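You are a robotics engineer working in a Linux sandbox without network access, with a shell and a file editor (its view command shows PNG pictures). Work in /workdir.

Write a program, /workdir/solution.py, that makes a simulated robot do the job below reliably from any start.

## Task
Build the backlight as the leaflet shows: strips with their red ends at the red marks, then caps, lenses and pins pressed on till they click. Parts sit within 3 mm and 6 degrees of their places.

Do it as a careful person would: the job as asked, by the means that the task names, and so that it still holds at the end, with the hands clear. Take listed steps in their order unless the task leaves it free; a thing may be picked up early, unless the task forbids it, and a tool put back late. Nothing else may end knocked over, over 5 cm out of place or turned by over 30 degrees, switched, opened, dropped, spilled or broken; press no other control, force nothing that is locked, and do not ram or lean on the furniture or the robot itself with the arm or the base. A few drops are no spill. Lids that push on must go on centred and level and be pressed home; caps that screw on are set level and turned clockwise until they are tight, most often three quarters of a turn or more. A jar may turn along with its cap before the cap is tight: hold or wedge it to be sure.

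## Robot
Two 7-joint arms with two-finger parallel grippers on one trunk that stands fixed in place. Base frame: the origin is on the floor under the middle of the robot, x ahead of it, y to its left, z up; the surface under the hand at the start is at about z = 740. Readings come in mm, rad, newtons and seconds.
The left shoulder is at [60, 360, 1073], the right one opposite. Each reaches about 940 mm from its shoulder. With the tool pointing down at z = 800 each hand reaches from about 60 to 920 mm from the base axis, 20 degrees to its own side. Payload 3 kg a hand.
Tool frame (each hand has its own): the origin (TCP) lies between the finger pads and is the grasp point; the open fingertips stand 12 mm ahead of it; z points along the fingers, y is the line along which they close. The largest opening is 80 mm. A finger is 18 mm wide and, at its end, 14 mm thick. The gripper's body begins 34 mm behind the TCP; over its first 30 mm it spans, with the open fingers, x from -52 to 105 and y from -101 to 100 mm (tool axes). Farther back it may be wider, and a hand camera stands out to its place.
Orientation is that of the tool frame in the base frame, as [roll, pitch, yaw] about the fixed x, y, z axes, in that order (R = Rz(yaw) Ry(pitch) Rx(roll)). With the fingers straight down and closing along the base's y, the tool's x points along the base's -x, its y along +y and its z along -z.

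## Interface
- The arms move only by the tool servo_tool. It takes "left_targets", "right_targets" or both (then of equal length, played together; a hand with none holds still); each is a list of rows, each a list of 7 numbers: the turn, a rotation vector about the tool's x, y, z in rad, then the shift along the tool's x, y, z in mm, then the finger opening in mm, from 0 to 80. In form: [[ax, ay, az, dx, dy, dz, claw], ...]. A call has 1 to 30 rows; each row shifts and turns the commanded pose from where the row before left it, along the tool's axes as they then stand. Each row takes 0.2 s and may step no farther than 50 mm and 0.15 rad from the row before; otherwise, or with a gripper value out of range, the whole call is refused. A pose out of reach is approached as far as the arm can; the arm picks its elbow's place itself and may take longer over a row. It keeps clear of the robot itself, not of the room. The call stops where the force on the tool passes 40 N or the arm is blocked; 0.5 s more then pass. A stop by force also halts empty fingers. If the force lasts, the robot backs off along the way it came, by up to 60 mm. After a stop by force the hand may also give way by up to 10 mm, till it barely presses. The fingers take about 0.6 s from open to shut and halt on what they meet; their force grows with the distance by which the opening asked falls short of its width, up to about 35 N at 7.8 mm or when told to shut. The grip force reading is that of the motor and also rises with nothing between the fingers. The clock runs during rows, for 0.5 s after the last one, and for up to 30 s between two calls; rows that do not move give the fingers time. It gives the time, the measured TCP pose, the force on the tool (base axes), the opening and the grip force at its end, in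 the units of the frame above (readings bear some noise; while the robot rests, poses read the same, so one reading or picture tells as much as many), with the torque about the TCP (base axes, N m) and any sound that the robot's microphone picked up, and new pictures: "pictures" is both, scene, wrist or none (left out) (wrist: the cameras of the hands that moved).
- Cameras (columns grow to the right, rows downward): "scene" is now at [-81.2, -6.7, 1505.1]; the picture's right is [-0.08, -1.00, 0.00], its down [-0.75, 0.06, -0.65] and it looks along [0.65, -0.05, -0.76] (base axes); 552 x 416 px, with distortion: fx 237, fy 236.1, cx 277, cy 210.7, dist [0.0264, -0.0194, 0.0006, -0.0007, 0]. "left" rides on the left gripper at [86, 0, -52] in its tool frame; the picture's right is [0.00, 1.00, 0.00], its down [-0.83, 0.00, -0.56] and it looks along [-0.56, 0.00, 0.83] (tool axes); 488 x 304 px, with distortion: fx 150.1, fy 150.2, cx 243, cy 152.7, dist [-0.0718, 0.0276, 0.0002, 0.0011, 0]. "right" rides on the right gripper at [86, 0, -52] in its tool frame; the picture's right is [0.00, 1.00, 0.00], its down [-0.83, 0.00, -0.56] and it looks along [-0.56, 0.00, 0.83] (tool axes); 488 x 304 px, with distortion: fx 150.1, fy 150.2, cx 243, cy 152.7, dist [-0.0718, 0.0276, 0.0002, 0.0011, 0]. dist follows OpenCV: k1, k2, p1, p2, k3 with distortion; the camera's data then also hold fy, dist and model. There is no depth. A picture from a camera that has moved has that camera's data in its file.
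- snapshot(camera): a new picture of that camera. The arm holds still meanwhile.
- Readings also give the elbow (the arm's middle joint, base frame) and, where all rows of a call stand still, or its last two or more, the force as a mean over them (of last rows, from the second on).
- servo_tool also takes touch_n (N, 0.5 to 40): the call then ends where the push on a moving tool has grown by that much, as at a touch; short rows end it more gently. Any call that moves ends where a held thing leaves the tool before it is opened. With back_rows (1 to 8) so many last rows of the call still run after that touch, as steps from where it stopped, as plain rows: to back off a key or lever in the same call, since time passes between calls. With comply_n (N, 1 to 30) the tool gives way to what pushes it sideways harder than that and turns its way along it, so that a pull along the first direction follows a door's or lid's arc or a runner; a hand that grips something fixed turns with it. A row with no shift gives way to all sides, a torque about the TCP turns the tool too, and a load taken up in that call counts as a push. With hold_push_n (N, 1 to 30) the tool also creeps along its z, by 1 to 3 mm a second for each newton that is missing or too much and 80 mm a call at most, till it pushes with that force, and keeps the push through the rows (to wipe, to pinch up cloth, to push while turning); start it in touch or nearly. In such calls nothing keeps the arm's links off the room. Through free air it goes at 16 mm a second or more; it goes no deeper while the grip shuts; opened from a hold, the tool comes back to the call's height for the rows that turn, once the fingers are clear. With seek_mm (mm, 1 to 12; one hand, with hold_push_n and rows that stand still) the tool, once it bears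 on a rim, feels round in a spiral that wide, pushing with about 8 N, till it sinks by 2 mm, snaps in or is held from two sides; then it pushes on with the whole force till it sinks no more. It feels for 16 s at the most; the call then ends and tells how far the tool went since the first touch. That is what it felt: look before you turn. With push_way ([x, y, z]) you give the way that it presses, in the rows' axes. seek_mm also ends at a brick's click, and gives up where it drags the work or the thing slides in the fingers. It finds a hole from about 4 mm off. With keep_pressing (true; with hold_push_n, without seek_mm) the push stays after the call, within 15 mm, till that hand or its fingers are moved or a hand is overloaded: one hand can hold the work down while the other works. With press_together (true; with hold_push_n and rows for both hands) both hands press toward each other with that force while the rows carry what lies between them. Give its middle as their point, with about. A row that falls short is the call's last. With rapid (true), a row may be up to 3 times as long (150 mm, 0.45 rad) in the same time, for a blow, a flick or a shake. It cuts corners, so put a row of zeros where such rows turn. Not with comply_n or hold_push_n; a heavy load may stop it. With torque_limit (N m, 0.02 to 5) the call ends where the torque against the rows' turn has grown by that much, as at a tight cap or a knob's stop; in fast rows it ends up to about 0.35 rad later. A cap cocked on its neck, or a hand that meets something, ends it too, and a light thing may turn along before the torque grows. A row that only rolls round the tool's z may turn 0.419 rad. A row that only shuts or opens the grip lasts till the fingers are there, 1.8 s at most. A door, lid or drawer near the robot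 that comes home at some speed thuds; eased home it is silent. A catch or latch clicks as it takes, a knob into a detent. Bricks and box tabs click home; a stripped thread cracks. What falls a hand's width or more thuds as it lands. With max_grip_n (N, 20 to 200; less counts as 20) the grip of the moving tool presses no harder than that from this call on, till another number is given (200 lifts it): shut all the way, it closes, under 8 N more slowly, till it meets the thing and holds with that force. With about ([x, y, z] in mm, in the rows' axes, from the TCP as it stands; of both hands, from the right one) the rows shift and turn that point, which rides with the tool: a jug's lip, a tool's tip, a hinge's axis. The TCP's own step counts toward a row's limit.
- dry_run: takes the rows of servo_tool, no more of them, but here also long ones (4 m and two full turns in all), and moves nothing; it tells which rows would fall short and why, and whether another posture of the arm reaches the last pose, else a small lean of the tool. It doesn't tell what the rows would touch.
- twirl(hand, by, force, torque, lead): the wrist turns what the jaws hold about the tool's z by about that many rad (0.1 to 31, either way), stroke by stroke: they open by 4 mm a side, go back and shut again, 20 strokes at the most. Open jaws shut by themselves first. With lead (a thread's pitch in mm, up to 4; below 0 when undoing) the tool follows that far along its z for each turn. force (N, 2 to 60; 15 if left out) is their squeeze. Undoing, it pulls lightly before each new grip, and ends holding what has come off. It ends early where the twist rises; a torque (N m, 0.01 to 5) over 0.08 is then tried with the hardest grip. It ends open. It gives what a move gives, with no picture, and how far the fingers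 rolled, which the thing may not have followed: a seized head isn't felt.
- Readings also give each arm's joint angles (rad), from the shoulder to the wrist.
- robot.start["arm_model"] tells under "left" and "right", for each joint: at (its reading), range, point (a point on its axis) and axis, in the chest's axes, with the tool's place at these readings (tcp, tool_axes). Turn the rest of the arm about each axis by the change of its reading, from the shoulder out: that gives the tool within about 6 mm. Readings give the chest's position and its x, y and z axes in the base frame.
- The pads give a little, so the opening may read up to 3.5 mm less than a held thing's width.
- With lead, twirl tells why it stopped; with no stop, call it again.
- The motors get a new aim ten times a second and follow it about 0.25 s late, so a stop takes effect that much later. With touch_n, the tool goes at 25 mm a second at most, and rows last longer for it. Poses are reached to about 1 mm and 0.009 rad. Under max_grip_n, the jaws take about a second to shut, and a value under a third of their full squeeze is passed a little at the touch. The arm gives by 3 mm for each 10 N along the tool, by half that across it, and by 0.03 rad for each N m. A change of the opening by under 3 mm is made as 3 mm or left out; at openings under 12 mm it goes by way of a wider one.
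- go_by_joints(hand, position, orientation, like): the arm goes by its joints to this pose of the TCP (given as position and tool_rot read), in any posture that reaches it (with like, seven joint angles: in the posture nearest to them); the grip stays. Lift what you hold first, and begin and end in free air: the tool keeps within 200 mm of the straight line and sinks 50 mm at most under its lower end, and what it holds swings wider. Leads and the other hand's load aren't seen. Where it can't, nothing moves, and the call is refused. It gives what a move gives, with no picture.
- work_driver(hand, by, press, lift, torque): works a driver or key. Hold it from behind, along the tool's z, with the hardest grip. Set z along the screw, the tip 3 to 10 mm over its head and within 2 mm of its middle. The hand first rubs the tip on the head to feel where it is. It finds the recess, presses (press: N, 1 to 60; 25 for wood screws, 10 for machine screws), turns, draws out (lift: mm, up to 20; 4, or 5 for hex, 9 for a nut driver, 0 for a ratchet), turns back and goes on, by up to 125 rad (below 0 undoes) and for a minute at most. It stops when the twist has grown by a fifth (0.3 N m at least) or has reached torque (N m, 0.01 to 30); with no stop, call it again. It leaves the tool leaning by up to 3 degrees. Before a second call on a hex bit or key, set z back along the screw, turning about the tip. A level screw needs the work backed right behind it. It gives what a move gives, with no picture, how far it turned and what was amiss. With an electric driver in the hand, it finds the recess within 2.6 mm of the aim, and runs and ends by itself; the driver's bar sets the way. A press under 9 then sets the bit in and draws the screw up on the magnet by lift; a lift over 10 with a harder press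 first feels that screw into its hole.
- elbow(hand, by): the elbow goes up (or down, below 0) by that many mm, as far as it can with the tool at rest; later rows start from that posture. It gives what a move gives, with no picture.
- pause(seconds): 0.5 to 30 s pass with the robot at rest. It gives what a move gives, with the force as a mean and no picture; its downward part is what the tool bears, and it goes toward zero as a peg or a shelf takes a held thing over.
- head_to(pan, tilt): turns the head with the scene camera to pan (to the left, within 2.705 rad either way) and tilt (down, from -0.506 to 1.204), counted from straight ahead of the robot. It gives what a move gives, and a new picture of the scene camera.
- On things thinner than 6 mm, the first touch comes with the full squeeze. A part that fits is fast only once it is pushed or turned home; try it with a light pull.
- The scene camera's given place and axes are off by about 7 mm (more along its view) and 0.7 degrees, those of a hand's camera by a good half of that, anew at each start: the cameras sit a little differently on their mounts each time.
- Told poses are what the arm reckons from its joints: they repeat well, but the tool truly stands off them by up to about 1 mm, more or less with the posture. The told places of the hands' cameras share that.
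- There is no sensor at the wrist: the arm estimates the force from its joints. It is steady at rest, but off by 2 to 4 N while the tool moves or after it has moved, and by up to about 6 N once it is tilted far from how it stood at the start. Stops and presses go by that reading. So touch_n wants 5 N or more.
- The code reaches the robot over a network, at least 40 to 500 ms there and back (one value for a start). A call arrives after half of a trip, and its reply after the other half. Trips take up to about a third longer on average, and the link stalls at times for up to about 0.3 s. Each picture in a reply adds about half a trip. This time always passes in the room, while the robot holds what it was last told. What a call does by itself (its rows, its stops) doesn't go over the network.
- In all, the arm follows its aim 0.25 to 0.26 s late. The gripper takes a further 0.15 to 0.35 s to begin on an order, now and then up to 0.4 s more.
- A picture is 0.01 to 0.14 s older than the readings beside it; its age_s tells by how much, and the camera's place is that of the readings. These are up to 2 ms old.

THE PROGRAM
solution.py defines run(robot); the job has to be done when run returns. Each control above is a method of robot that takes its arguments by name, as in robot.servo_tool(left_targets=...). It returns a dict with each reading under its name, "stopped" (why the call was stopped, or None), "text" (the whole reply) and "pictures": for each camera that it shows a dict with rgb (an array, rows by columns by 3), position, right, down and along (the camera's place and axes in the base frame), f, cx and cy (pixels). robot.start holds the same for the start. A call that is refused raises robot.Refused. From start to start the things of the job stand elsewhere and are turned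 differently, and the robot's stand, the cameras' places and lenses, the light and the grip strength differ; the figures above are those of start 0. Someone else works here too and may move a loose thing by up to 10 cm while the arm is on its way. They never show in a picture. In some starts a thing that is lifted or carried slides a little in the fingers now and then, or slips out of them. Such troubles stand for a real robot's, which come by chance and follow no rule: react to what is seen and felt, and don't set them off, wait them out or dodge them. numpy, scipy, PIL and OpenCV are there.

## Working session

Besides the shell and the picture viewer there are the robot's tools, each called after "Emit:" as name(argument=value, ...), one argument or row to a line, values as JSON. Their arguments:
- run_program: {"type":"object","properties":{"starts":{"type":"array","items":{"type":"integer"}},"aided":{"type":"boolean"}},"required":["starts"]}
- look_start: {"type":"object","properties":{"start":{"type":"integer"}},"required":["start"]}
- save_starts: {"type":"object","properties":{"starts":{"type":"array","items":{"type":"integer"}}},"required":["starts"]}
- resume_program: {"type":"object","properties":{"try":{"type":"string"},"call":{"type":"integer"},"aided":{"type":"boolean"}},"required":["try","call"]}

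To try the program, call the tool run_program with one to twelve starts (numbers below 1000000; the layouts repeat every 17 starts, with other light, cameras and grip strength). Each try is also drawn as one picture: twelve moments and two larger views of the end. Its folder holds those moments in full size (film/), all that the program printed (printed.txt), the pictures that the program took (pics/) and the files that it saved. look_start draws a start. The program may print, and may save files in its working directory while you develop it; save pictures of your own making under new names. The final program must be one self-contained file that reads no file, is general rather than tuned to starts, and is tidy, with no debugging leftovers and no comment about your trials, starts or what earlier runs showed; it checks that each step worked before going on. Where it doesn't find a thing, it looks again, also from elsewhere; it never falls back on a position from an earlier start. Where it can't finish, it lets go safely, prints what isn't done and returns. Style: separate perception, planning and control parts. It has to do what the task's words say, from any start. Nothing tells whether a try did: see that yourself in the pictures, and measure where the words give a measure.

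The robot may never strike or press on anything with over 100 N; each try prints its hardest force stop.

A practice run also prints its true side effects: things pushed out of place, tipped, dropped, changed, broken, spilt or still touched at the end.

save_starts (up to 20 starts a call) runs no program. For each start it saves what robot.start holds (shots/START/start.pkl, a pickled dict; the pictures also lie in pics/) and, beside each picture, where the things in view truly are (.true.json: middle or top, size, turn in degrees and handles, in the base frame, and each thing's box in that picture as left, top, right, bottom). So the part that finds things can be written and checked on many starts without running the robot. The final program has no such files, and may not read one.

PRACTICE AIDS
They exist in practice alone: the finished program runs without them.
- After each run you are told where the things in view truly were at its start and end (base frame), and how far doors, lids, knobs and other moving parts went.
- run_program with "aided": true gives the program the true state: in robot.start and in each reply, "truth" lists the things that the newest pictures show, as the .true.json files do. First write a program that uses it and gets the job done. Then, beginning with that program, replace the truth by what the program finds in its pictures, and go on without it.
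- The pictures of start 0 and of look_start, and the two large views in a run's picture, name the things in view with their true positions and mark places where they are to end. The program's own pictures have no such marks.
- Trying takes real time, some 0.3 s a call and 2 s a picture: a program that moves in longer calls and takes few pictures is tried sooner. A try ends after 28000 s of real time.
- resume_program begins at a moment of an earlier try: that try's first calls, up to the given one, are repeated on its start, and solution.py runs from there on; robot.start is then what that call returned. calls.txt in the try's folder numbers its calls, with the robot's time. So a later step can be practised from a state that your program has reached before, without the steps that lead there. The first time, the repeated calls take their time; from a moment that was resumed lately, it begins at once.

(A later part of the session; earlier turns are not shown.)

```bash
cd /workdir; wc runs/012_start*/detail.txt; cut -c1-190 runs/012_start0/detail.txt | head -75
```

```text
  290  3785 23499 runs/012_start0/detail.txt
   63   995  6345 runs/012_start14/detail.txt
   64   978  6174 runs/012_start3/detail.txt
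   53   902  5662 runs/012_start6/detail.txt
  470  6660 41680 total
[10|28.3] SURVEY table 740.0 {'chassis': (562.0, -37.0, 17), 'leaflet': (868.0, -68.0, 6), 'holder': (678.0, 269.0, 0), 'board': (712.0, -417.0, 163), 'rack': (673.0, -276.0, 0)} strips 0 {'
[12|52.8]   lower right (440,120,752.0 y52 l0) over 1.1 xy [ 0.1 -0.5] yaw -0.14 F -0.3 touch
[26|91.6] SURVEY table 741.1 {'chassis': (563.0, -33.0, 17), 'leaflet': (864.0, -52.0, 6), 'holder': (678.0, 271.0, 0), 'board': (713.0, -411.0, 163), 'rack': (674.0, -272.0, 0)} strips 3 {'
[29|135.9]   lower right (674,-223,769.1 y180 l0) over -0.3 xy [-0.2 -0. ] yaw -0.24 F 0.8 
[30|137.5]   grip 18.9 [ 0.2 -0.1  7.2] seating
[31|140.6]   in hand None
[33|146.5]   lower right (674,-223,769.1 y180 l0) over -0.3 xy [-0.3  0.3] yaw -0.18 F 0.0 touch
[35|149.6] !! Trying again: the strip has shifted in the hand.
[49|186.9] SURVEY table 741.1 {'chassis': (563.0, -33.0, 17), 'leaflet': (864.0, -52.0, 6), 'holder': (679.0, 271.0, 0), 'board': (713.0, -411.0, 163), 'rack': (674.0, -270.0, 0)} strips 3 {
[51|208.8]   lower right (674,-272,768.8 y180 l0) over -0.5 xy [0.2 0.6] yaw -0.01 F 0.2 
[52|210.3]   grip 18.9 [-0.2  0.7  7. ] seating
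[53|213.6]   in hand (array([-0.6, -0.7,  0.1]), array([ 0.1, -0.4, -0. ]))
[53|213.6]   chassis (array([563.1, -34.1, 741.3]), 16.9)
[54|215.4]   in hand (array([ 0.4,  0.2, -0.1]), array([ 0.1, -0.1,  0. ]))
[54|215.4]   chassis None
[54|215.4] !! Trying again: the chassis is not where it was.
[73|261.0] SURVEY table 741.1 {'chassis': (563.0, -33.0, 17), 'leaflet': (864.0, -52.0, 6), 'holder': (678.0, 271.0, 0), 'board': (713.0, -411.0, 163), 'rack': (674.0, -272.0, 0)} strips 2 {
[74|283.9]   in hand None
[76|289.8]   lower right (674,-272,768.8 y180 l0) over -0.3 xy [0.5 0.4] yaw -0.13 F 1.3 
[78|293.5] !! Trying again: the strip has shifted in the hand.
[94|332.7] SURVEY table 741.1 {'chassis': (562.0, -33.0, 17), 'leaflet': (864.0, -56.0, 6), 'holder': (678.0, 271.0, 0), 'board': (713.0, -411.0, 163), 'rack': (674.0, -271.0, 0)} strips 3 {
[96|355.9]   lower right (673,-323,769.1 y180 l0) over 0.3 xy [-0.6 -0. ] yaw 0.1 F 1.3 
[97|357.5]   grip 18.9 [0.6 0.  7.8] seating
[98|361.0]   in hand (array([ 0.1, -0.3, -0. ]), array([ 0.2, -0. , -0. ]))
[98|361.0]   chassis (array([563.4, -33.8, 741.2]), 16.86)
[99|362.7]   in hand (array([-0. , -0.4, -0.2]), array([ 0.1, -0.1,  0. ]))
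[99|362.7]   chassis None
[99|362.7] !! Trying again: the chassis is not where it was.
[114|402.0] SURVEY table 741.1 {'chassis': (563.0, -34.0, 17), 'leaflet': (864.0, -52.0, 6), 'holder': (679.0, 271.0, 0), 'board': (713.0, -411.0, 163), 'rack': (674.0, -272.0, 0)} strips 2 
[116|426.4]   in hand (array([-0. ,  0.4, -0.1]), array([0. , 0.1, 0.1]))
[116|426.4]   chassis (array([563.2, -34.1, 741. ]), 16.86)
[117|428.1]   in hand (array([-0.2, -0.1,  0.2]), array([ 0.1, -0. ,  0. ]))
[117|428.1]   chassis (array([563.3, -34.2, 741.4]), 16.93)
[118|430.6]   lower right (545,23,762.4 y197 l0) over -0.0 xy [ 0.5 -0. ] yaw 0.13 F 5.7 
[121|437.2]   chassis (array([562.8, -33.8, 740.9]), 17.0)
[123|445.6]   lower right (673,-222,768.8 y-0 l-0) over 0.9 xy [0.5 0. ] yaw -0.19 F -1.1 
[124|447.0]   grip 18.9 [ 0.5 -0.   8.4] seating
[125|449.9]   in hand (array([-0. ,  0.5, -0. ]), array([ 0.2, -0.4, -0. ]))
[125|449.9]   chassis (array([562.9, -33.7, 740.8]), 16.84)
[126|451.6]   in hand (array([0.2, 0.2, 0.2]), array([ 0.1,  0.2, -0. ]))
[126|451.6]   chassis (array([562.9, -33.7, 741. ]), 16.7)
[127|454.3]   lower right (563,-34,762.2 y17 l-0) over 0.4 xy [0.4 0.3] yaw -0.06 F 0.8 touch
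[130|460.0]   chassis (array([563.6, -33.5, 741.2]), 16.87)
[132|465.9]   lower right (673,-272,769.1 y-0 l-0) over -0.4 xy [-0.3 -0.1] yaw -0.01 F -0.4 
[133|467.6]   grip 18.9 [-0.2  0.1  7.1] seating
[134|470.4]   in hand (array([-0.4,  0.9, -0.2]), array([ 0.1,  0. , -0. ]))
[134|470.4]   chassis (array([562.7, -33.4, 740.8]), 16.71)
[135|472.1]   in hand (array([-0. , -0.5,  0.2]), array([0. , 0. , 0.1]))
[135|472.1]   chassis (array([562.7, -33.6, 741.4]), 16.66)
[136|474.4]   lower right (580,-91,761.5 y17 l0) over 0.2 xy [0.4 0.7] yaw 0.09 F 3.5 
[139|480.6]   chassis (array([563.3, -33.1, 741.1]), 16.88)
[140|483.9] INSPECT right cap[ 707.2 -400.   758.6] t0 y0 T cap d[-0.2 -0.  -1.6] t0 y-1.0
[141|486.9]   examine 2 cap[ 707.1 -400.1  758.4] t0 y0 q [0.96, 0.9] T cap d[-0.1  0.1 -1.4] t0 y-1.0
[142|489.4]   lower right (707,-400,767.9 y45 l0) over -0.2 xy [-0.3 -0.4] yaw -0.22 F 0.6 
[143|491.2]   grip 10.8 [-0.5  0.1  9.3] seating
[144|494.9]   chassis (array([563.1, -33.6, 741.5]), 16.88)
[146|498.5]   lower right (692,5,769.3 y45 l0) over 5.3 xy [ 0.6 -0.1] yaw -0.22 F -0.4 touch
[147|499.9]   bear 11 -> [0.9, 1.1, -0.2] over 1.6  
[148|501.5]   bear 22 -> [-0.2, -0.9, 9.4] over 0.6  
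[149|502.8]   bear 29 -> [-3.9, -3.8, 16.9] over -0.5 CLICK 
[150|504.2]   bear 3 -> [-1.6, -2.2, 11.0] over -0.5  
[152|508.1] SEATED 4
[153|512.5] INSPECT right cap[ 613.8 -529.1  746.6] t0 y0 T cap d[ 0.2 -0.9 -1.6] t0 y-27.0
[154|515.7]   examine 2 cap[ 613.5 -529.3  746.5] t0 y0 q [0.94, 0.93] T cap d[ 0.5 -0.7 -1.5] t0 y-27.0
[155|518.2]   lower right (613,-529,756.0 y45 l0) over -0.1 xy [0.4 0.1] yaw -0.22 F 0.2 
[156|519.8]   grip 10.8 [0.4 0.3 9.4] seating
[157|524.3]   chassis (array([563.8, -33.3, 741.6]), 16.91)
[158|526.7]   lower right (676,64,769.5 y45 l0) over 1.1 xy [-0.4  0.1] yaw 0.41 F 0.9 touch
[159|527.9]   bear 11 -> [-2.7, -1.5, 5.5] over 1.0  
[160|529.2]   bear 22 -> [-6.6, -4.3, 14.9] over 0.8  
[161|530.6]   bear 29 -> [-4.3, -2.7, 16.7] over -0.4 CLICK 
[162|532.0]   bear 3 -> [-2.9, -2.8, 11.3] over -0.4  
[164|535.5] SEATED 5
[165|539.4] INSPECT right cap[ 496.1 -369.1  746.6] t0 y0 T cap d[-0.1 -0.9 -1.6] t0 y28.0
[166|543.0]   examine 2 cap[ 495.8 -369.4  746.5] t0 y0 q [0.94, 0.93] T cap d[ 0.2 -0.6 -1.5] t0 y28.0
```

View /workdir/runs/012_start0/film.png

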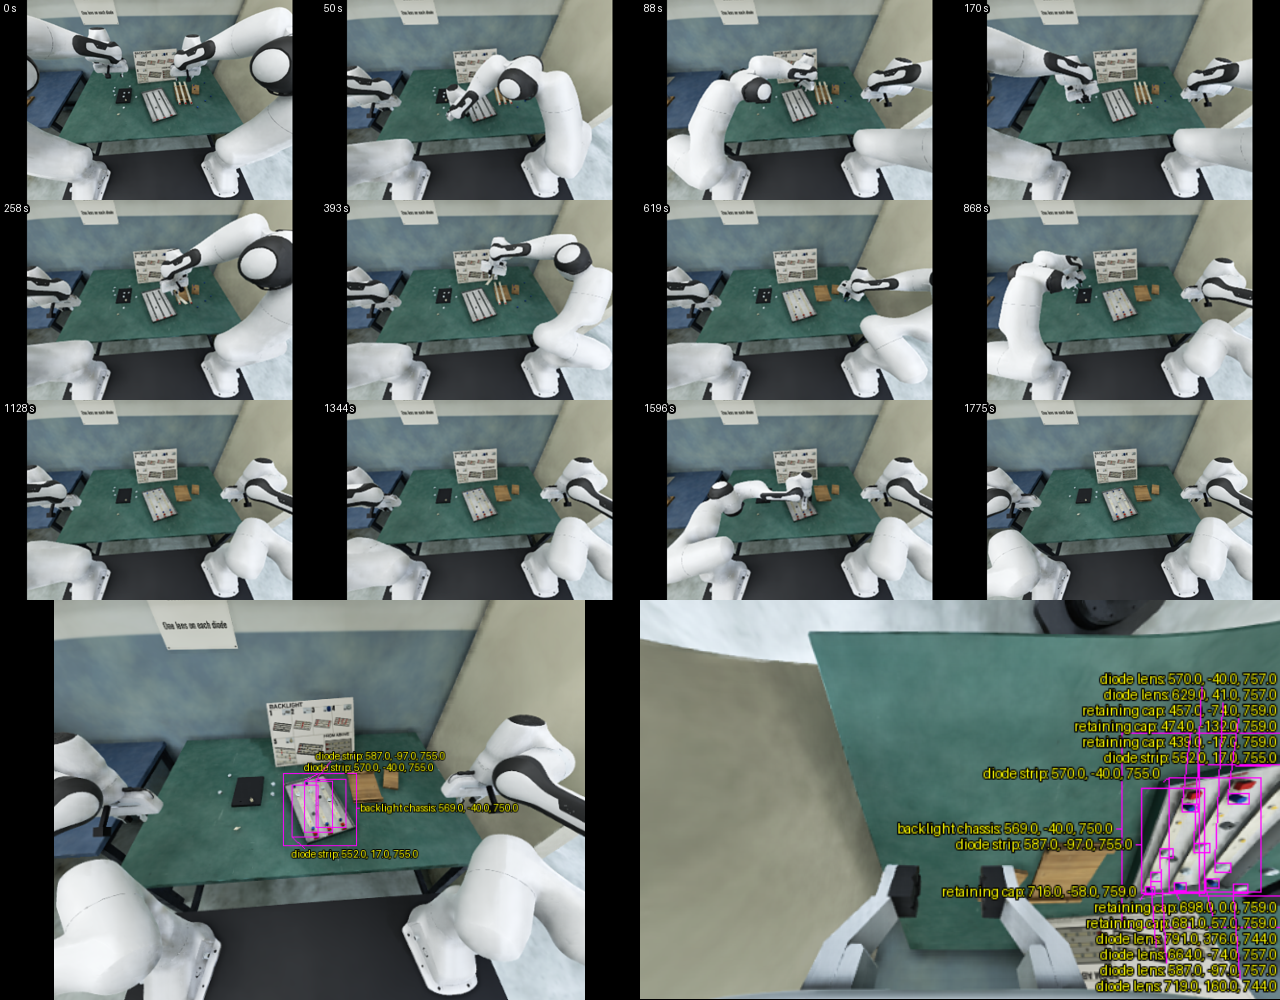

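```bash
cd /workdir; cut -c1-170 runs/012_start0/detail.txt | sed -n 76,290p | grep -v "bear 3 "
```

```text
[167|545.6]   lower right (498,-369,757.3 y15 l-10) over 0.1 xy [ 0.4 -0. ] yaw 0.12 F -0.4 
[168|547.1]   grip 10.8 [ 0.4  0.1 11.2] seating
[169|550.8]   chassis (array([564.2, -32.3, 741.6]), 16.95)
[171|554.3]   lower right (713,-50,771.0 y0 l-10) over 6.2 xy [-0.  -0.4] yaw 0.04 F -0.1 touch
[172|555.6]   bear 11 -> [-2.3, -0.1, 5.6] over 5.9  
[173|572.6]       >  R5 [713.3, -56.1, 771.9] F[4.8, 0.3, 6.9] op10.8/35.0 {'hold_push_n': 12, 'seek_mm': 4} the right tool went since the first touch: [0.3, -5.1, -4.7]
[173|572.6]   FEEL 6.9 over 0.9 xy [ 0.2 -5.8] 
[174|574.0]   bear 22 -> [2.0, -0.3, 14.7] over 0.8  
[175|575.4]   bear 29 -> [-2.2, -3.3, 22.7] over 0.7  
[176|576.8]   bear 35 -> [-2.2, -4.9, 27.5] over -0.5 CLICK 
[179|581.7] SEATED 6
[180|585.6] INSPECT right cap[ 761.1 -405.2  758.6] t0 y0 T cap d[-0.1  0.2 -1.6] t0 y-107.0
[181|589.3]   examine 2 cap[ 761.2 -405.2  758.7] t0 y0 q [0.97, 0.85] T cap d[-0.2  0.2 -1.7] t0 y-107.0
[182|592.0]   lower right (761,-407,769.5 y75 l10) over 0.1 xy [-0.7  0.2] yaw -0.08 F 0.0 
[183|593.5]   grip 10.8 [-0.  -0.8 11.1] seating
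[184|598.2]   chassis (array([565.9, -35.5, 741. ]), 15.92)
[186|602.1]   lower right (438,-10,770.4 y180 l10) over 1.2 xy [-0.1  0.5] yaw -0.19 F 0.3 touch
[187|603.6]   bear 11 -> [-0.9, -0.9, 7.8] over 1.1  
[188|605.0]   bear 22 -> [-3.6, -3.4, 16.2] over -0.0 CLICK 
[191|610.0] SEATED 7
[192|614.6] INSPECT right cap[ 562.  -459.5  746.6] t0 y0 T cap d[-0.  -0.5 -1.6] t0 y-83.0
[193|619.0]   examine 2 cap[ 561.7 -460.1  746.2] t0 y0 q [0.91, 0.83] T cap d[ 0.3  0.1 -1.2] t0 y-83.0
[194|621.7]   lower right (563,-461,757.1 y135 l10) over 0.5 xy [ 0.2 -0.6] yaw 0.25 F 0.8 
[195|623.5]   grip 10.5 [-0.4 -0.4 11.6] seating
[196|627.3]   chassis (array([566.7, -35.1, 741.2]), 16.0)
[198|630.7]   lower right (456,-68,771.0 y180 l10) over 6.8 xy [-0.3 -0.1] yaw -0.08 F 0.7 touch
[199|631.9]   bear 11 -> [-3.3, 0.4, 6.3] over 5.8  
[200|648.9]       >  R5 [457.4, -70.9, 771.8] F[3.6, 3.4, 7.6] op10.5/34.7 {'hold_push_n': 12, 'seek_mm': 4} the right tool went since the first touch: [2.9, -3.1, -4.8]
[200|648.9]   FEEL 7.6 over 0.8 xy [ 1.6 -3.3] 
[201|650.2]   bear 22 -> [0.7, 1.6, 17.9] over 0.6  
[202|651.6]   bear 29 -> [-1.2, -0.4, 26.0] over -0.5 CLICK 
[205|657.0] SEATED 8
[206|661.5] INSPECT right cap[ 804.6 -533.4  746.6] t0 y0 T cap d[ 0.4  0.4 -1.6] t0 y-76.0
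[207|666.0]   examine 2 cap[ 805.  -533.6  746.8] t0 y0 q [0.91, 0.92] T cap d[-0.   0.6 -1.8] t0 y-76.0
[208|668.8]   lower right (804,-535,757.6 y60 l10) over 0.3 xy [-0.1 -0.2] yaw 0.1 F -0.8 
[209|670.4]   grip 10.5 [-0.2  0.  11.3] seating
[210|676.2]   chassis (array([569.7, -36.9, 741.1]), 16.58)
[212|679.9]   lower right (476,-127,770.7 y210 l10) over 6.1 xy [ 0.2 -0.1] yaw -0.02 F -0.3 touch
[213|681.2]   bear 11 -> [-1.8, 2.7, -0.1] over 3.0  
[214|698.6]       >  R5 [476.0, -131.1, 771.6] F[5.5, 0.4, 8.1] op10.5/35.2 {'hold_push_n': 12, 'seek_mm': 4} the right tool went since the first touch: [0.2, -3.8, 0.1]
[214|698.6]   FEEL 8.1 over 0.9 xy [ 0.4 -4.1] 
[215|700.0]   bear 22 -> [4.7, -1.5, 12.8] over -0.3 CLICK 
[218|704.7] SEATED 9
[219|708.7]   chassis (array([569.1, -39.6, 740.7]), 16.89)
[220|711.4]   chassis (array([569.2, -40.3, 740.9]), 16.91)
[223|727.7]   examine 2 lens[535.6 255.9 745.1] t0 y0 q [0.9, 0.88] T lens d[165.4  14.1  10.9] t0 y-90.0
[223|727.7] INSPECT left lens[535.6 255.9 745.1] t0 y0 T lens d[165.4  14.1  10.9] t0 y-90.0
[224|730.6]   examine 3 lens[535.5 255.8 745.4] t0 y0 q [0.94, 0.9, 0.83] T lens d[165.5  14.2  10.6] t0 y-90.0
[225|733.8]   lower left (535,256,754.9 y-180 l0) over 0.2 xy [-0.3 -0.2] yaw 0.11 F 0.0 
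[226|735.3]   grip 16.4 [ 0.2 -0.2  9.7] seating
[227|738.6]   chassis (array([569.3, -39.7, 741.2]), 16.61)
[228|741.1]   lower left (569,-40,768.1 y-180 l0) over 0.2 xy [-0.1  0.1] yaw 0.11 F 1.8 
[229|742.3]   bear 11 -> [-0.3, -1.7, 6.4] over -0.1  
[230|743.8]   bear 22 -> [-3.9, -0.3, 15.1] over -0.9 CLICK 
[233|749.1] SEATED 10
[234|752.5] INSPECT left lens[655.7 270.  757.2] t0 y0 T lens d[45.3 -0.  -1.2] t0 y-90.0
[235|755.9] !! Trying again: a lens is not where it was.
[250|790.8] SURVEY table 741.1 {'chassis': (569.0, -40.0, 17), 'leaflet': (864.0, -56.0, 6), 'holder': (678.0, 271.0, 0), 'board': (713.0, -411.0, 163), 'rack': (673.0, -
[252|812.7] INSPECT left lens[701.3 229.4 757.2] t0 y0 T lens d[-0.3 -1.4 -1.2] t0 y-90.0
[253|816.1]   examine 2 lens[701.6 228.9 757. ] t0 y0 q [0.99, 0.95] T lens d[-0.6 -0.9 -1. ] t0 y-90.0
[254|819.1]   lower left (702,229,766.5 y45 l0) over -0.4 xy [0.1 0. ] yaw -0.33 F 0.5 
[255|820.6]   grip 16.7 [0.1 0.1 9.1] seating
[256|823.6]   chassis (array([569.2, -39.3, 741.6]), 16.64)
[257|826.1]   lower left (629,41,767.7 y45 l0) over 0.8 xy [ 0.3 -0.5] yaw 0.41 F 0.3 touch
[258|827.5]   bear 11 -> [-2.1, -0.4, 6.4] over 0.7  
[259|828.9]   bear 22 -> [-4.2, 1.7, 16.1] over 0.6  
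[260|830.2]   bear 29 -> [-7.1, 1.6, 24.0] over 0.6  
[261|831.6]   bear 35 -> [-9.2, 2.9, 29.9] over 0.1  
[264|836.7] SEATED 11
[265|839.9] INSPECT left lens[607.9 290.2 757.2] t0 y0 T lens d[ 93.1 -20.2  -1.2] t0 y-90.0
[266|843.2]   examine 2 lens[608.  289.9 757. ] t0 y0 q [0.99, 0.95] T lens d[ 93.  -19.9  -1. ] t0 y-90.0
[267|846.0]   lower left (608,290,766.5 y45 l0) over 0.2 xy [-0.2  0.4] yaw 0.01 F 0.3 
[268|847.5]   grip 16.7 [ 0.2 -0.4  9.7] seating
[269|850.8]   chassis (array([569.2, -39.2, 740.9]), 16.76)
[270|853.4]   lower left (646,-16,767.7 y45 l0) over 1.4 xy [ 0.5 -0.4] yaw 0.07 F 3.3 
[271|854.5]   bear 11 -> [-2.2, 0.7, 8.7] over 1.3  
[272|855.9]   bear 22 -> [-4.2, 1.9, 14.4] over 1.3  
[273|857.2]   bear 29 -> [-7.5, 2.2, 23.2] over 1.2  
[274|858.6]   bear 35 -> [-7.6, 3.4, 28.2] over 0.7  
[277|864.5] SEATED 12
[278|868.0] INSPECT left lens[701.1 271.2 757.2] t0 y0 T lens d[-0.1 -1.2 -1.2] t0 y-90.0
[279|871.1]   examine 2 lens[701.5 270.8 757.1] t0 y0 q [0.99, 0.97] T lens d[-0.5 -0.8 -1.1] t0 y-90.0
[280|873.8]   lower left (701,271,766.6 y45 l0) over 0.7 xy [-0.4 -0.1] yaw -0.1 F -0.8 
[281|875.4]   grip 16.4 [-0.3 -0.1 10.2] seating
[282|879.0]   chassis (array([570. , -39.6, 740.8]), 16.61)
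[283|881.6]   lower left (587,-97,768.0 y-0 l0) over 1.9 xy [ 0.4 -0.5] yaw -0.38 F -1.0 touch
[284|882.9]   bear 11 -> [-1.5, 0.5, 4.4] over 1.7  
[285|884.3]   bear 22 -> [-3.9, 2.4, 15.0] over 1.7  
[286|885.7]   bear 29 -> [-7.2, 5.2, 22.8] over 1.7  
[287|887.1]   bear 35 -> [-9.2, 7.1, 28.6] over 1.7  
[288|888.7] !! Trying again: the lens did not click.
[304|925.9] SURVEY table 741.1 {'chassis': (569.0, -40.0, 17), 'leaflet': (864.0, -56.0, 6), 'holder': (678.0, 271.0, 0), 'board': (713.0, -411.0, 163), 'rack': (673.0, -
[308|957.1]   lower left (720,160,755.4 y0 l0) over 0.3 xy [-0.1 -0.8] yaw -0.32 F 0.8 
[312|968.2]   examine 2 lens[718.7 160.8 745.3] t0 y0 q [0.9, 0.93] T lens d[ 0.3 -0.8 -1.3] t0 y-135.0
[312|968.2] INSPECT left lens[718.7 160.8 745.3] t0 y0 T lens d[ 0.3 -0.8 -1.3] t0 y-135.0
[313|971.0]   examine 3 lens[718.8 160.8 745.4] t0 y0 q [0.95, 0.95, 0.93] T lens d[ 0.2 -0.8 -1.4] t0 y-135.0
[314|974.0]   lower left (719,161,754.9 y0 l0) over 0.7 xy [ 0.2 -0.4] yaw 0.02 F -0.8 
[315|975.6]   grip 16.1 [ 0.1  0.4 10.2] seating
[316|978.6]   chassis (array([569.4, -39.3, 740.8]), 16.57)
[317|981.2]   lower left (663,-74,768.1 y-0 l0) over 1.9 xy [-0.3  0. ] yaw 0.21 F -0.2 touch
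[318|982.5]   bear 11 -> [-0.8, 0.0, 5.1] over 1.7  
[319|983.9]   bear 22 -> [-2.7, 0.9, 13.2] over 1.8  
[320|985.3]   bear 29 -> [-6.8, 4.1, 22.4] over 1.7  
[321|986.7]   bear 35 -> [-8.3, 5.1, 27.2] over 1.6  
[322|988.2] !! Trying again: the lens did not click.
[336|1022.0] SURVEY table 741.1 {'chassis': (569.0, -39.0, 17), 'leaflet': (864.0, -56.0, 6), 'holder': (679.0, 271.0, 0), 'board': (712.0, -411.0, 163), 'rack': (673.0, 
[340|1051.0]   lower left (720,160,755.4 y0 l0) over 0.4 xy [ 0.2 -0.6] yaw 0.09 F 0.3 touch
[344|1062.6]   examine 2 lens[804.6 231.8 745.1] t0 y0 q [0.89, 0.9] T lens d[ 0.4  0.2 -1.1] t0 y5.0
[344|1062.6] INSPECT left lens[804.6 231.8 745.1] t0 y0 T lens d[ 0.4  0.2 -1.1] t0 y5.0
[345|1066.1]   examine 3 lens[804.7 231.9 745.3] t0 y0 q [0.94, 0.93, 0.92] T lens d[ 0.3  0.1 -1.3] t0 y5.0
[346|1069.1]   lower left (805,232,754.8 y90 l0) over 0.5 xy [ 0.1 -0.4] yaw -0.01 F -0.1 
[347|1070.7]   grip 16.7 [-0.4  0.1 10. ] seating
[348|1075.7]   chassis (array([569.9, -39.1, 740.9]), 16.74)
[349|1078.3]   lower left (663,-74,768.0 y0 l0) over 1.5 xy [0.4 0.3] yaw -0.32 F -0.7 touch
[350|1079.7]   bear 11 -> [-1.8, -0.5, 4.1] over 1.6  
[351|1081.0]   bear 22 -> [-4.2, 0.8, 14.0] over 1.5  
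[352|1082.4]   bear 29 -> [-7.1, 2.8, 19.9] over 0.0 CLICK 
[355|1087.2] SEATED 13
[356|1091.8] INSPECT left pin[792.  376.3 745.1] t0 y0 T lens d[-1.  -0.3 -1.1] t0 y-75.0
[357|1096.0] INSPECT left pin[653.5 158.9 745.1] t0 y0 T lens d[-0.5  0.1 -1.1] t0 y153.0
[359|1104.1] !! Trying again: a lens is not where it was.
[375|1140.8] SURVEY table 741.1 {'chassis': (568.0, -39.0, 17), 'leaflet': (864.0, -56.0, 6), 'holder': (678.0, 271.0, 0), 'board': (713.0, -411.0, 163), 'rack': (673.0, 
[378|1168.7]   examine 2 lens[745.8 380.3 744.8] t0 y0 q [0.91, 0.92] T lens d[ 0.2 -0.3 -0.8] t0 y30.0
[378|1168.7] INSPECT left lens[745.8 380.3 744.8] t0 y0 T lens d[ 0.2 -0.3 -0.8] t0 y30.0
[381|1174.5]   examine 3 lens[745.8 380.4 745. ] t0 y0 q [0.95, 0.94, 0.91] T lens d[ 0.2 -0.4 -1. ] t0 y30.0
[382|1177.5]   lower left (746,380,754.5 y90 l0) over 0.3 xy [-0.2  0.2] yaw 0.1 F 0.0 
[383|1179.1]   grip 16.7 [ 0.3 -0.2  9.8] seating
[384|1183.3]   chassis (array([569.8, -39.4, 741.1]), 16.83)
[385|1185.9]   lower left (587,-97,767.9 y0 l0) over 1.4 xy [0.1 0.1] yaw 0.09 F 2.1 touch
[386|1187.0]   bear 11 -> [-0.6, -0.2, 6.7] over 1.2  
[387|1188.4]   bear 22 -> [-1.7, 0.6, 13.5] over 1.2  
[388|1189.8]   bear 29 -> [-4.5, 3.0, 21.2] over 1.1  
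[389|1191.2]   bear 35 -> [-7.1, 5.0, 27.5] over -0.4 CLICK 
[392|1196.6] SEATED 14
[393|1201.1] INSPECT left pin[690.1 358.4 745.1] t0 y0 T lens d[-0.1 -1.4 -1.1] t0 y-50.0
[394|1204.5] INSPECT left pin[609.7 246.2 757.1] t0 y0 T lens d[ 80.3 110.8 -13.1] t0 y-50.0
[398|1214.9] !! Trying again: a pin is not where it was.
[412|1249.7] SURVEY table 741.1 {'chassis': (569.0, -39.0, 17), 'leaflet': (860.0, -48.0, 6), 'holder': (678.0, 271.0, 0), 'board': (713.0, -411.0, 163), 'rack': (674.0, 
[415|1277.5]   examine 2 lens[720.4 160.5 744.9] t0 y0 q [0.91, 0.91] T lens d[-0.4 -0.5 -0.9] t0 y-135.0
[415|1277.5] INSPECT left lens[720.4 160.5 744.9] t0 y0 T lens d[-0.4 -0.5 -0.9] t0 y-135.0
[416|1280.1]   examine 3 lens[720.4 160.6 745.2] t0 y0 q [0.94, 0.93, 0.94] T lens d[-0.4 -0.6 -1.2] t0 y-135.0
[417|1283.2]   lower left (720,161,754.7 y60 l0) over 0.1 xy [0.1 0.3] yaw -0.15 F 0.0 
[418|1284.7]   grip 16.4 [ 0.2 -0.1  9.6] seating
[419|1287.7]   chassis (array([569.2, -39.9, 741.7]), 16.71)
[420|1290.1]   lower left (552,18,768.4 y60 l0) over 0.8 xy [ 0.8 -0.2] yaw 0.02 F 0.4 touch
[421|1291.5]   bear 11 -> [-2.6, 0.1, 7.2] over 0.7  
[422|1292.9]   bear 22 -> [-5.8, 2.0, 16.5] over 0.7  
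[423|1294.2]   bear 29 -> [-8.8, 4.1, 25.6] over 0.5  
[424|1295.4]   bear 35 -> [-10.2, 5.1, 29.9] over 0.1  
[425|1297.0] !! Trying again: the lens did not click.
[437|1327.2] SURVEY table 741.1 {'chassis': (569.0, -39.0, 17), 'leaflet': (864.0, -56.0, 6), 'holder': (679.0, 271.0, 0), 'board': (712.0, -412.0, 163), 'rack': (673.0, 
[441|1354.8]   lower left (720,160,754.9 y0 l0) over -0.2 xy [ 0.3 -0.9] yaw 0.03 F -0.2 
[444|1360.5] INSPECT left pin[653.1 159.4 745.1] t0 y0 T lens d[65.9  0.6 -1.1] t0 y164.0
[446|1368.7] !! Trying again: a pin is not where it was.
[460|1403.4] SURVEY table 741.1 {'chassis': (568.0, -39.0, 17), 'leaflet': (864.0, -60.0, 6), 'holder': (678.0, 270.0, 0), 'board': (713.0, -411.0, 163), 'rack': (672.0, 
[463|1430.0]   examine 2 pin[469.1 292.2 747.7] t90 y-64 q [0.87, 0.72] T lens d[ 249.9 -132.2   -3.7] t0 y164.0
[463|1430.0] INSPECT left pin[469.1 292.2 747.7] t90 y-64 T lens d[ 249.9 -132.2   -3.7] t0 y164.0
[465|1438.4]   examine 2 lens[690.4 357.3 745. ] t0 y0 q [0.94, 0.96] T lens d[-0.4 -0.3 -1. ] t0 y-50.0
[465|1438.4] INSPECT left lens[690.4 357.3 745. ] t0 y0 T lens d[-0.4 -0.3 -1. ] t0 y-50.0
[466|1441.3]   examine 3 lens[690.6 357.2 745.1] t0 y0 q [0.97, 0.97, 0.95] T lens d[-0.6 -0.2 -1.1] t0 y-50.0
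[467|1444.3]   lower left (691,357,754.6 y-75 l0) over -0.5 xy [0.2 0.2] yaw -0.09 F -0.2 
[468|1445.8]   grip 16.4 [-0.1 -0.2  9. ] seating
[469|1449.9]   chassis (array([569.4, -40.2, 741.3]), 16.85)
[470|1452.6]   lower left (510,-121,767.4 y-105 l0) over 1.0 xy [ 0.6 -0.1] yaw -0.11 F 0.6 touch
[471|1454.0]   bear 11 -> [-2.6, 1.7, 6.4] over 1.0  
[472|1455.3]   bear 22 -> [-5.9, 5.7, 16.8] over 0.9  
[473|1456.7]   bear 29 -> [-7.3, 5.6, 22.1] over 0.7  
[474|1458.2]   bear 35 -> [-7.7, 7.7, 29.6] over 0.3  
[475|1459.7] !! Trying again: the lens did not click.
[487|1490.3] SURVEY table 741.1 {'chassis': (569.0, -39.0, 17), 'leaflet': (860.0, -56.0, 6), 'holder': (678.0, 271.0, 0), 'board': (712.0, -411.0, 163), 'rack': (674.0, 
[491|1522.4]   lower left (680,400,754.2 y0 l0) over -0.3 xy [-0.1 -0.1] yaw 0.09 F 1.4 touch
[494|1528.5] INSPECT left pin[680.5 401.1 745.1] t0 y0 T lens d[-1.5 -2.1 -1.1] t0 y23.0
[494|1528.5] !! Trying again: the left arm finds no way.
[507|1559.5] SURVEY table 741.1 {'chassis': (569.0, -39.0, 17), 'leaflet': (864.0, -52.0, 6), 'holder': (679.0, 271.0, 0), 'board': (712.0, -411.0, 163), 'rack': (673.0, 
[510|1584.7]   examine 2 lens[680.3 401.1 745. ] t0 y0 q [0.92, 0.95] T lens d[-1.3 -2.1 -1. ] t0 y23.0
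[510|1584.7] INSPECT left lens[680.3 401.1 745. ] t0 y0 T lens d[-1.3 -2.1 -1. ] t0 y23.0
[511|1587.6]   examine 3 lens[680.3 401.2 744.9] t0 y0 q [0.94, 0.96, 0.9] T lens d[-1.3 -2.2 -0.9] t0 y23.0
[512|1590.7]   lower left (680,401,754.4 y-15 l0) over -0.1 xy [0.4 0.2] yaw -0.1 F 0.0 
[513|1592.3]   grip 16.7 [ 0.3 -0.4  9.4] seating
[514|1596.0]       >  L17 [518.8, -89.9, 799.6] F[-1.1, -0.4, -1.6] op16.7/34.7 {'pictures': 'wrist'} left hand out of reach, approached as far as the arm can: row 13 (ro
[514|1596.0] !! Trying again: the left arm did not arrive.
[528|1630.2] SURVEY table 741.1 {'chassis': (569.0, -39.0, 17), 'leaflet': (864.0, -52.0, 6), 'holder': (679.0, 271.0, 0), 'board': (712.0, -411.0, 163), 'rack': (673.0, 
[530|1654.4]   chassis (array([569.9, -40.5, 741.3]), 16.9)
[531|1657.0]   lower left (511,-121,767.8 y-105 l0) over 1.2 xy [ 0.4 -0.1] yaw 0.17 F 1.7 touch
[532|1658.1]   bear 11 -> [-1.9, 0.3, 7.6] over 1.1  
[533|1659.5]   bear 22 -> [-4.2, 1.8, 15.6] over 1.0  
[534|1660.8]   bear 29 -> [-6.6, 4.5, 23.6] over 0.9  
[535|1662.2]   bear 35 -> [-8.6, 6.9, 29.6] over 0.7  
[536|1663.7] !! Trying again: the lens did not click.
[550|1697.3] SURVEY table 741.1 {'chassis': (569.0, -39.0, 17), 'leaflet': (860.0, -48.0, 4), 'holder': (678.0, 271.0, 0), 'board': (712.0, -411.0, 163), 'rack': (673.0, 
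[554|1729.7]   lower left (680,400,754.6 y0 l0) over -0.0 xy [0.3 0.4] yaw 0.32 F 0.4 
[557|1737.5] INSPECT left pin[791.4 378.  745.1] t0 y0 T lens d[-0.4 -2.  -1.1] t0 y-75.0
[559|1747.6]   examine 2 lens[719.2 161.7 745.2] t0 y0 q [0.92, 0.94] T lens d[-0.2 -1.7 -1.2] t0 y164.0
[559|1747.6] INSPECT left lens[719.2 161.7 745.2] t0 y0 T lens d[-0.2 -1.7 -1.2] t0 y164.0
[560|1750.4]   examine 3 lens[719.4 161.7 745.3] t0 y0 q [0.95, 0.95, 0.93] T lens d[-0.4 -1.7 -1.3] t0 y164.0
[561|1753.7]   lower left (719,162,754.8 y-45 l0) over -0.5 xy [-0.3 -0.6] yaw -0.01 F 1.5 
[562|1755.3]   grip 16.7 [0.2 0.6 9. ] seating
[563|1758.1]       >  L13 [532.0, -87.8, 802.4] F[0.1, -1.7, -1.0] op16.7/34.9 {'pictures': 'wrist'} left hand out of reach, approached as far as the arm can: row 9 (row 
[563|1758.1] !! Trying again: the left arm did not arrive.
[568|1767.8]   lower left (719,162,754.8 y-45 l0) over -0.9 xy [-0.2 -0.6] yaw -0.3 F -0.3 
[571|1774.9] !! Not done: lens at (-80, -60), lens at (-80, 0), lens at (-80, 60), lens at (0, 60), pin at (-40, 30), pin at (40, -30)
```

```bash
cd /workdir; for s in 3 6; do echo == $s; cut -c1-215 runs/012_start$s/detail.txt | grep -v SURVEY; done
```

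```text
== 3
[12|52.1]   lower right (400,120,752.0 y55 l0) over 0.3 xy [0.  0.7] yaw 0.01 F 1.5 touch
[27|128.3]   lower right (673,-122,768.2 y180 l0) over 0.7 xy [-0.1  0.5] yaw -0.18 F 0.9 
[28|129.8]   grip 18.7 [0.  0.6 8.2] seating
[29|133.8]   in hand None
[31|140.3]   lower right (673,-122,768.2 y180 l0) over 0.6 xy [0. 1.] yaw 0.22 F 1.5 touch
[33|143.2] !! Trying again: the strip has shifted in the hand.
[49|201.3]   lower right (673,-172,768.2 y180 l0) over 0.4 xy [1.1 0.2] yaw 0.23 F 2.0 
[50|202.7]   grip 18.7 [-1.   0.3  7.9] seating
[51|206.5]   in hand (array([0.2, 0.1, 0.2]), array([-0.,  0.,  0.]))
[51|206.5]   chassis (array([607.3,  88.6, 740.5]), -87.46)
[52|208.0]   in hand (array([ 0.2, -0.2, -0. ]), array([-0.1, -0.1,  0.1]))
[52|208.0]   chassis (array([607.3,  88.2, 740.9]), -87.55)
[53|210.4]   lower right (547,85,761.6 y93 l0) over -0.0 xy [0.4 0.4] yaw -0.09 F 2.3 touch
[56|216.9]   chassis (array([607.8,  89.3, 739.8]), -87.44)
[58|222.6]   lower right (673,-222,768.4 y180 l0) over 0.3 xy [0.5 0.7] yaw 0.27 F 1.4 
[59|224.0]   grip 18.7 [-0.5  0.7  7.8] seating
[60|228.1]   in hand None
[62|234.3]   lower right (673,-222,768.4 y180 l0) over 0.2 xy [ 0.1 -0.7] yaw 0.1 F 5.6 
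[64|237.5] !! Trying again: the strip has shifted in the hand.
[84|300.1]   lower right (674,-121,768.4 y180 l0) over 0.9 xy [-0.4  0.7] yaw 0.26 F 0.6 
[85|301.5]   grip 18.7 [0.4 0.7 8.4] seating
[88|308.0]   in hand None
[90|314.3]   lower right (674,-121,768.4 y180 l0) over 0.7 xy [0.4 0.5] yaw 0.26 F 5.7 
[92|317.6] !! Trying again: the strip has shifted in the hand.
[110|378.4]   lower right (673,-222,768.3 y180 l0) over -0.3 xy [0.3 0.5] yaw -0.06 F 2.3 
[111|379.8]   grip 18.7 [-0.3  0.6  7.2] seating
[112|383.7]   in hand None
[114|389.9]   lower right (673,-222,768.3 y180 l0) over 0.3 xy [ 0.1 -0.3] yaw -0.41 F 3.5 
[116|392.8] !! Trying again: the strip has shifted in the hand.
[132|453.0]   lower right (674,-121,768.6 y180 l0) over 0.8 xy [0.  0.1] yaw 0.12 F 2.5 
[133|454.4]   grip 18.7 [-0.   0.1  8.3] seating
[134|458.2]   in hand None
[136|464.5]   lower right (674,-121,768.6 y180 l0) over 0.7 xy [0.4 0.6] yaw 0.12 F 2.9 
[138|467.3] !! Trying again: the strip has shifted in the hand.
[154|526.9]   lower right (673,-223,768.3 y180 l0) over 0.4 xy [-0.4  0.1] yaw 0.06 F 1.1 
[155|528.5]   grip 18.7 [0.4 0.2 7.9] seating
[156|532.4]   in hand None
[158|538.7]   lower right (673,-223,768.3 y180 l0) over 0.1 xy [-0.2 -0. ] yaw 0.34 F 4.0 
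[160|541.5] !! Trying again: the strip has shifted in the hand.
[176|598.5]   lower right (674,-120,768.3 y180 l0) over 0.0 xy [-0.3  0.2] yaw 0.24 F 2.1 
[177|599.9]   grip 18.7 [0.2 0.3 7.5] seating
[178|603.8]   in hand None
[180|610.1]   lower right (674,-120,768.3 y180 l0) over 0.0 xy [0.8 0. ] yaw 0.01 F 5.1 
[182|613.0] !! Trying again: the strip has shifted in the hand.
[198|671.4]   lower right (673,-222,768.3 y180 l0) over 0.2 xy [0.2 0.5] yaw -0.07 F 0.0 
[199|672.7]   grip 18.7 [-0.2  0.7  7.7] seating
[200|674.0]       >  R16 [661.9, -165.1, 811.9] F[2.4, 0.2, 0.0] op0.0/36.3 {'pictures': 'wrist'} stopped in row 4 (right hand): the held thing left the tool; the commanded pose is now the measured one
[200|674.0] !! Trying again: the right hand lost its load.
[216|732.4]   lower right (670,-196,768.0 y174 l0) over -0.5 xy [-0.3  0.1] yaw 0.07 F 1.5 
[217|733.8]   grip 18.7 [0.3 0.2 7. ] seating
[218|737.7]   in hand None
[220|744.0]   lower right (670,-196,768.0 y174 l0) over -0.1 xy [-0.2  0.2] yaw 0.19 F 1.8 
[222|747.2] !! Trying again: the strip has shifted in the hand.
[227|757.5] !! Not done: strip at (0, 0), strip at (0, 60), cap at (-118, -60), cap at (135, -60), cap at (-118, 0), cap at (135, 0), cap at (-118, 60), cap at (135, 60), lens at (-80, -60), lens at (0, -60), lens a
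== 6
[12|50.1]   lower right (360,160,752.0 y60 l0) over 0.1 xy [-0.4 -0.1] yaw 0.0 F 0.8 touch
[29|126.3]   lower right (661,-217,768.3 y2 l0) over 0.0 xy [ 0.7 -0. ] yaw -0.29 F 1.0 
[30|127.9]   grip 18.7 [ 0.7 -0.   7.5] seating
[31|130.8]   in hand (array([-0.3,  0.2, -0.1]), array([ 0.1, -0. , -0. ]))
[31|130.8]   chassis (array([568.8,  -5.7, 740.4]), -27.57)
[32|132.3]   in hand (array([ 0.1, -0.1,  0. ]), array([ 0.1,  0.4, -0. ]))
[32|132.3]   chassis (array([568.8,  -5.4, 741. ]), -27.59)
[33|134.5]   lower right (597,47,761.6 y-28 l0) over -0.1 xy [-0.   0.3] yaw -0.19 F 0.9 touch
[36|139.4]   chassis (array([569.4,  -5.9, 740.7]), -27.63)
[39|149.6]   lower right (663,-267,767.9 y182 l0) over 0.2 xy [0.2 0.1] yaw -0.08 F 1.3 
[40|151.0]   grip 18.7 [-0.2  0.1  7.7] seating
[41|153.9]   in hand None
[43|159.1]   lower right (663,-267,767.9 y182 l0) over -0.1 xy [0.1 0.4] yaw 0.03 F 0.9 touch
[45|161.9] !! Trying again: the strip has shifted in the hand.
[61|220.3]   lower right (664,-317,768.0 y182 l0) over -0.3 xy [0.1 0.2] yaw -0.09 F 0.6 
[62|221.7]   grip 18.7 [-0.1  0.2  7.2] seating
[63|224.8]   in hand None
[65|230.3]   lower right (664,-317,768.0 y182 l0) over 0.1 xy [-0.3 -0. ] yaw 0.14 F 0.9 touch
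[67|233.1] !! Trying again: the strip has shifted in the hand.
[85|296.5]   lower right (663,-267,768.2 y182 l0) over 0.2 xy [0.3 0.2] yaw -0.01 F 0.3 
[86|298.1]   grip 18.7 [-0.4  0.2  7.7] seating
[87|300.9]   in hand None
[89|306.2]   lower right (663,-267,768.2 y182 l0) over 0.2 xy [ 0.9 -0.3] yaw 0.28 F 2.0 
[91|309.0] !! Trying again: the strip has shifted in the hand.
[107|365.5]   lower right (665,-317,768.3 y182 l0) over 0.1 xy [ 0.4 -0.1] yaw 0.17 F 1.9 
[108|366.9]   grip 18.7 [-0.4  0.   7.6] seating
[109|370.0]   in hand None
[111|375.5]   lower right (665,-317,768.3 y182 l0) over 2.7 xy [-0.6  0.2] yaw -0.11 F 1.1 touch
[113|378.3] !! Trying again: the strip has shifted in the hand.
[131|439.0]   lower right (663,-268,768.2 y182 l0) over 0.8 xy [-0.2  0.8] yaw -0.04 F 1.3 
[132|440.4]   grip 18.7 [0.2 0.9 8.3] seating
[133|442.1]       >  R11 [595.2, -77.7, 811.8] F[0.6, -1.7, -0.3] op0.0/35.3 {'pictures': 'wrist'} stopped in row 6 (right hand): the held thing left the tool; the commanded pose is now the measured one
[133|442.1] !! Trying again: the right hand lost its load.
[153|504.9]   lower left (556,-149,759.2 y-22 l4) over -0.2 xy [-0.   0.3] yaw 0.06 F 0.4 
[156|509.6] !! Trying again: the fingers did not find what was seen.
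[174|570.0]   lower left (557,-149,758.6 y-22 l4) over 0.0 xy [-0.5 -0.1] yaw -0.07 F 0.0 
[175|571.4]   grip 18.7 [-64.4   0.4  10.5] seating
[176|572.4]       >  L10 [556.8, -148.6, 803.7] F[-2.0, 0.2, -0.7] op0.0/35.2 {'pictures': 'wrist'} stopped in row 2 (left hand): the held thing left the tool; the commanded pose is now the measured one
[176|572.4] !! Trying again: the left hand lost its load.
[192|626.6]   lower left (557,-150,758.7 y-202 l-4) over -0.3 xy [0.2 0.6] yaw 0.11 F -0.7 
[193|628.0]   grip 18.7 [64.   0.6 10.2] seating
[194|629.0]       >  L10 [556.5, -150.0, 802.3] F[-0.5, 0.1, -0.5] op0.0/35.3 {'pictures': 'wrist'} stopped in row 2 (left hand): the held thing left the tool; the commanded pose is now the measured one
[194|629.0] !! Trying again: the left hand lost its load.
[199|640.7] !! Not done: strip at (0, -60), strip at (0, 0), cap at (-118, -60), cap at (135, -60), cap at (-118, 0), cap at (135, 0), cap at (-118, 60), cap at (135, 60), lens at (-80, -60), lens at (0, -60), lens 
```

```bash
cd /workdir; for s in 14; do echo == $s; cut -c1-215 runs/012_start$s/detail.txt | grep -v SURVEY; done; grep -h "SURVEY" runs/012_start{3,6,14}/detail.txt | sed 's/table.*strips/strips/' | tr '\n' ';' | cut -c1-2500
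```

```text
== 14
[12|46.0]   lower right (560,160,752.0 y46 l0) over 0.6 xy [ 0.1 -0.6] yaw -0.24 F 1.8 touch
[27|119.9]   lower right (689,-200,768.2 y-0 l0) over -0.4 xy [ 0.3 -0.2] yaw 0.03 F 1.4 
[28|121.2]   grip 18.6 [0.3 0.1 7.1] seating
[29|127.7]   in hand None
[31|136.6]   lower right (689,-200,768.2 y-0 l0) over -0.3 xy [-0.1  0.2] yaw 0.03 F 4.3 
[33|139.1] !! Trying again: the strip has shifted in the hand.
[49|187.9]   lower right (689,-250,768.3 y-0 l0) over 0.6 xy [ 0.5 -0.3] yaw 0.19 F 0.4 
[50|189.3]   grip 18.9 [0.5 0.3 8.1] seating
[51|192.7]       >  R29 [686.5, -81.5, 811.7] F[1.3, -1.2, 0.1] op0.0/29.8 {'pictures': 'wrist'} stopped in row 15 (right hand): the held thing left the tool; the commanded pose is now the measured one
[51|192.7] !! Trying again: the right hand lost its load.
[69|246.7]   lower right (684,-81,768.5 y94 l-2) over 0.5 xy [-0.5 -0.6] yaw -0.1 F 1.7 
[70|248.0]   grip 18.9 [17.4 -0.6  7.9] seating
[71|252.3]   in hand None
[73|258.6]   lower right (684,-81,768.5 y94 l-2) over 0.1 xy [ 0.5 -0.2] yaw -0.27 F 2.7 
[75|261.4] !! Trying again: the strip has shifted in the hand.
[93|315.2]   lower right (670,-301,768.1 y180 l0) over -0.4 xy [ 0.1 -0.1] yaw 0.02 F 1.7 
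[94|316.8]   grip 18.6 [17.9  0.1  7.1] seating
[95|322.8]   in hand (array([-0.5, -0.8, -0.1]), array([ 0. ,  0.1, -0. ]))
[95|322.8]   chassis (array([694.2,  -1.5, 740.6]), -170.04)
[96|324.2]   in hand (array([-0.4,  0.2,  0.2]), array([ 0.2, -0. ,  0. ]))
[96|324.2]   chassis (array([694.4,  -1.6, 740.8]), -170.22)
[97|326.2]   lower right (701,60,760.8 y10 l0) over 2.0 xy [0.2 0.3] yaw 0.06 F 1.9 touch
[100|332.7]   chassis (array([694.5,  -1.9, 741. ]), -169.99)
[102|340.9]   lower right (684,-80,768.2 y94 l-3) over -0.4 xy [0.7 0.5] yaw 0.02 F 2.6 
[103|342.2]   grip 18.6 [18.5  0.6  7.1] seating
[104|346.5]   in hand None
[106|353.1]   lower right (684,-80,768.2 y94 l-3) over 1.0 xy [0.6 1.1] yaw -0.15 F 4.2 
[108|355.8] !! Trying again: the strip has shifted in the hand.
[124|389.6] !! Trying again: a strip can't be taken.
[138|432.5] !! Trying again: a strip can't be taken.
[152|495.2]   lower right (754,-199,768.0 y-0 l0) over 0.9 xy [-0.3 -0.4] yaw 0.25 F 1.7 
[153|496.6]   grip 18.6 [63.7  0.6  8.3] seating
[154|503.0]   in hand (array([-0.7,  0.6,  0.4]), array([ 0. , -0. ,  0.2]))
[154|503.0]   chassis None
[154|503.0] !! Trying again: the chassis is not where it was.
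[171|560.2]   in hand (array([-0.1, -0. ,  0.2]), array([-0.,  0., -0.]))
[171|560.2]   chassis None
[171|560.2] !! Trying again: the chassis is not where it was.
[187|616.0]   in hand None
[189|624.9]   lower right (754,-199,768.0 y-0 l0) over 1.2 xy [-0.4  0.2] yaw -0.04 F 2.9 touch
[191|627.4] !! Trying again: the strip has shifted in the hand.
[209|681.8]   lower right (659,-81,771.0 y83 l2) over 0.9 xy [0.6 0.4] yaw -0.13 F 1.6 
[210|683.2]   grip 18.9 [18.5  0.5  8.3] seating
[211|687.8]   in hand (array([ 0.4,  0.6, -0.5]), array([ 0.1, -0.1, -0.4]))
[211|687.8]   chassis None
[211|687.8] !! Trying again: the chassis is not where it was.
[228|749.0]   in hand (array([-0.1,  0.3, -1.9]), array([ 0. , -2.6, -0.3]))
[228|749.0]   chassis None
[228|749.0] !! Trying again: the chassis is not where it was.
[234|760.2]   lower right (659,-81,771.0 y83 l2) over 1.9 xy [0.1 1. ] yaw -0.11 F 7.1 
[237|767.2] !! Not done: strip at (0, 0), strip at (0, 60), cap at (-118, -60), cap at (135, -60), cap at (-118, 0), cap at (135, 0), cap at (-118, 60), cap at (135, 60), lens at (-80, -60), lens at (0, -60), lens a
[10|26.0] SURVEY strips 0 {'cap': 6, 'lens': 11, 'pin': 2};[24|86.0] SURVEY strips 3 {'cap': 6, 'lens': 10, 'pin': 4};[47|177.8] SURVEY strips 3 {'cap': 5, 'lens': 10, 'pin': 4};[82|277.2] SURVEY strips 2 {'cap': 6, 'lens': 11, 'pin': 4};[108|353.7] SURVEY strips 2 {'cap': 6, 'lens': 10, 'pin': 4};[130|426.9] SURVEY strips 2 {'cap': 6, 'lens': 8, 'pin': 6};[152|500.9] SURVEY strips 2 {'cap': 6, 'lens': 11, 'pin': 4};[174|575.7] SURVEY strips 2 {'cap': 6, 'lens': 12, 'pin': 2};[196|647.3] SURVEY strips 2 {'cap': 6, 'lens': 8, 'pin': 4};[214|707.0] SURVEY strips 2 {'cap': 6, 'lens': 11, 'pin': 3};[10|26.6] SURVEY strips 2 {'cap': 6, 'lens': 10, 'pin': 3};[26|86.0] SURVEY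 strips 3 {'cap': 6, 'lens': 8, 'pin': 7};[59|196.2] SURVEY strips 2 {'cap': 6, 'lens': 10, 'pin': 5};[83|270.3] SURVEY strips 2 {'cap': 7, 'lens': 6, 'pin': 6};[105|342.5] SURVEY strips 2 {'cap': 6, 'lens': 9, 'pin': 4};[129|415.1] SURVEY strips 2 {'cap': 6, 'lens': 8, 'pin': 4};[147|475.1] SURVEY strips 2 {'cap': 6, 'lens': 6, 'pin': 7};[171|542.2] SURVEY strips 2 {'cap': 6, 'lens': 11, 'pin': 4};[189|601.9] SURVEY strips 2 {'cap': 6, 'lens': 8, 'pin': 3};[10|25.9] SURVEY strips 3 {'cap': 6, 'lens': 9, 'pin': 2};[24|78.9] SURVEY strips 3 {'cap': 6, 'lens': 9, 'pin': 2};[47|170.4] SURVEY strips 3 {'cap': 5, 'lens': 10, 'pin': 1};[67|227.5] SURVEY strips 3 {'cap': 6, 'lens': 10, 'pin': 1};[91|294.6] SURVEY strips 3 {'cap': 6, 'lens': 8, 'pin': 2};[124|389.6] SURVEY strips 3 {'cap': 5, 'lens': 8, 'pin': 3};[138|432.5] SURVEY strips 3 {'cap': 6, 'lens': 10, 'pin': 1};[150|473.8] SURVEY strips 3 {'cap': 6, 'lens': 8, 'pin': 4};[169|538.3] SURVEY strips 2 {'cap': 5, 'lens': 8, 'pin': 3};[186|594.7] SURVEY strips 2 {'cap': 6, 'lens': 8, 'pin': 5};[207|661.4] SURVEY strips 3 {'cap': 6, 'lens': 11, 'pin': 1};[226|724.6] SURVEY strips 2 {'cap': 6, 'lens': 8, 'pin': 4};
```

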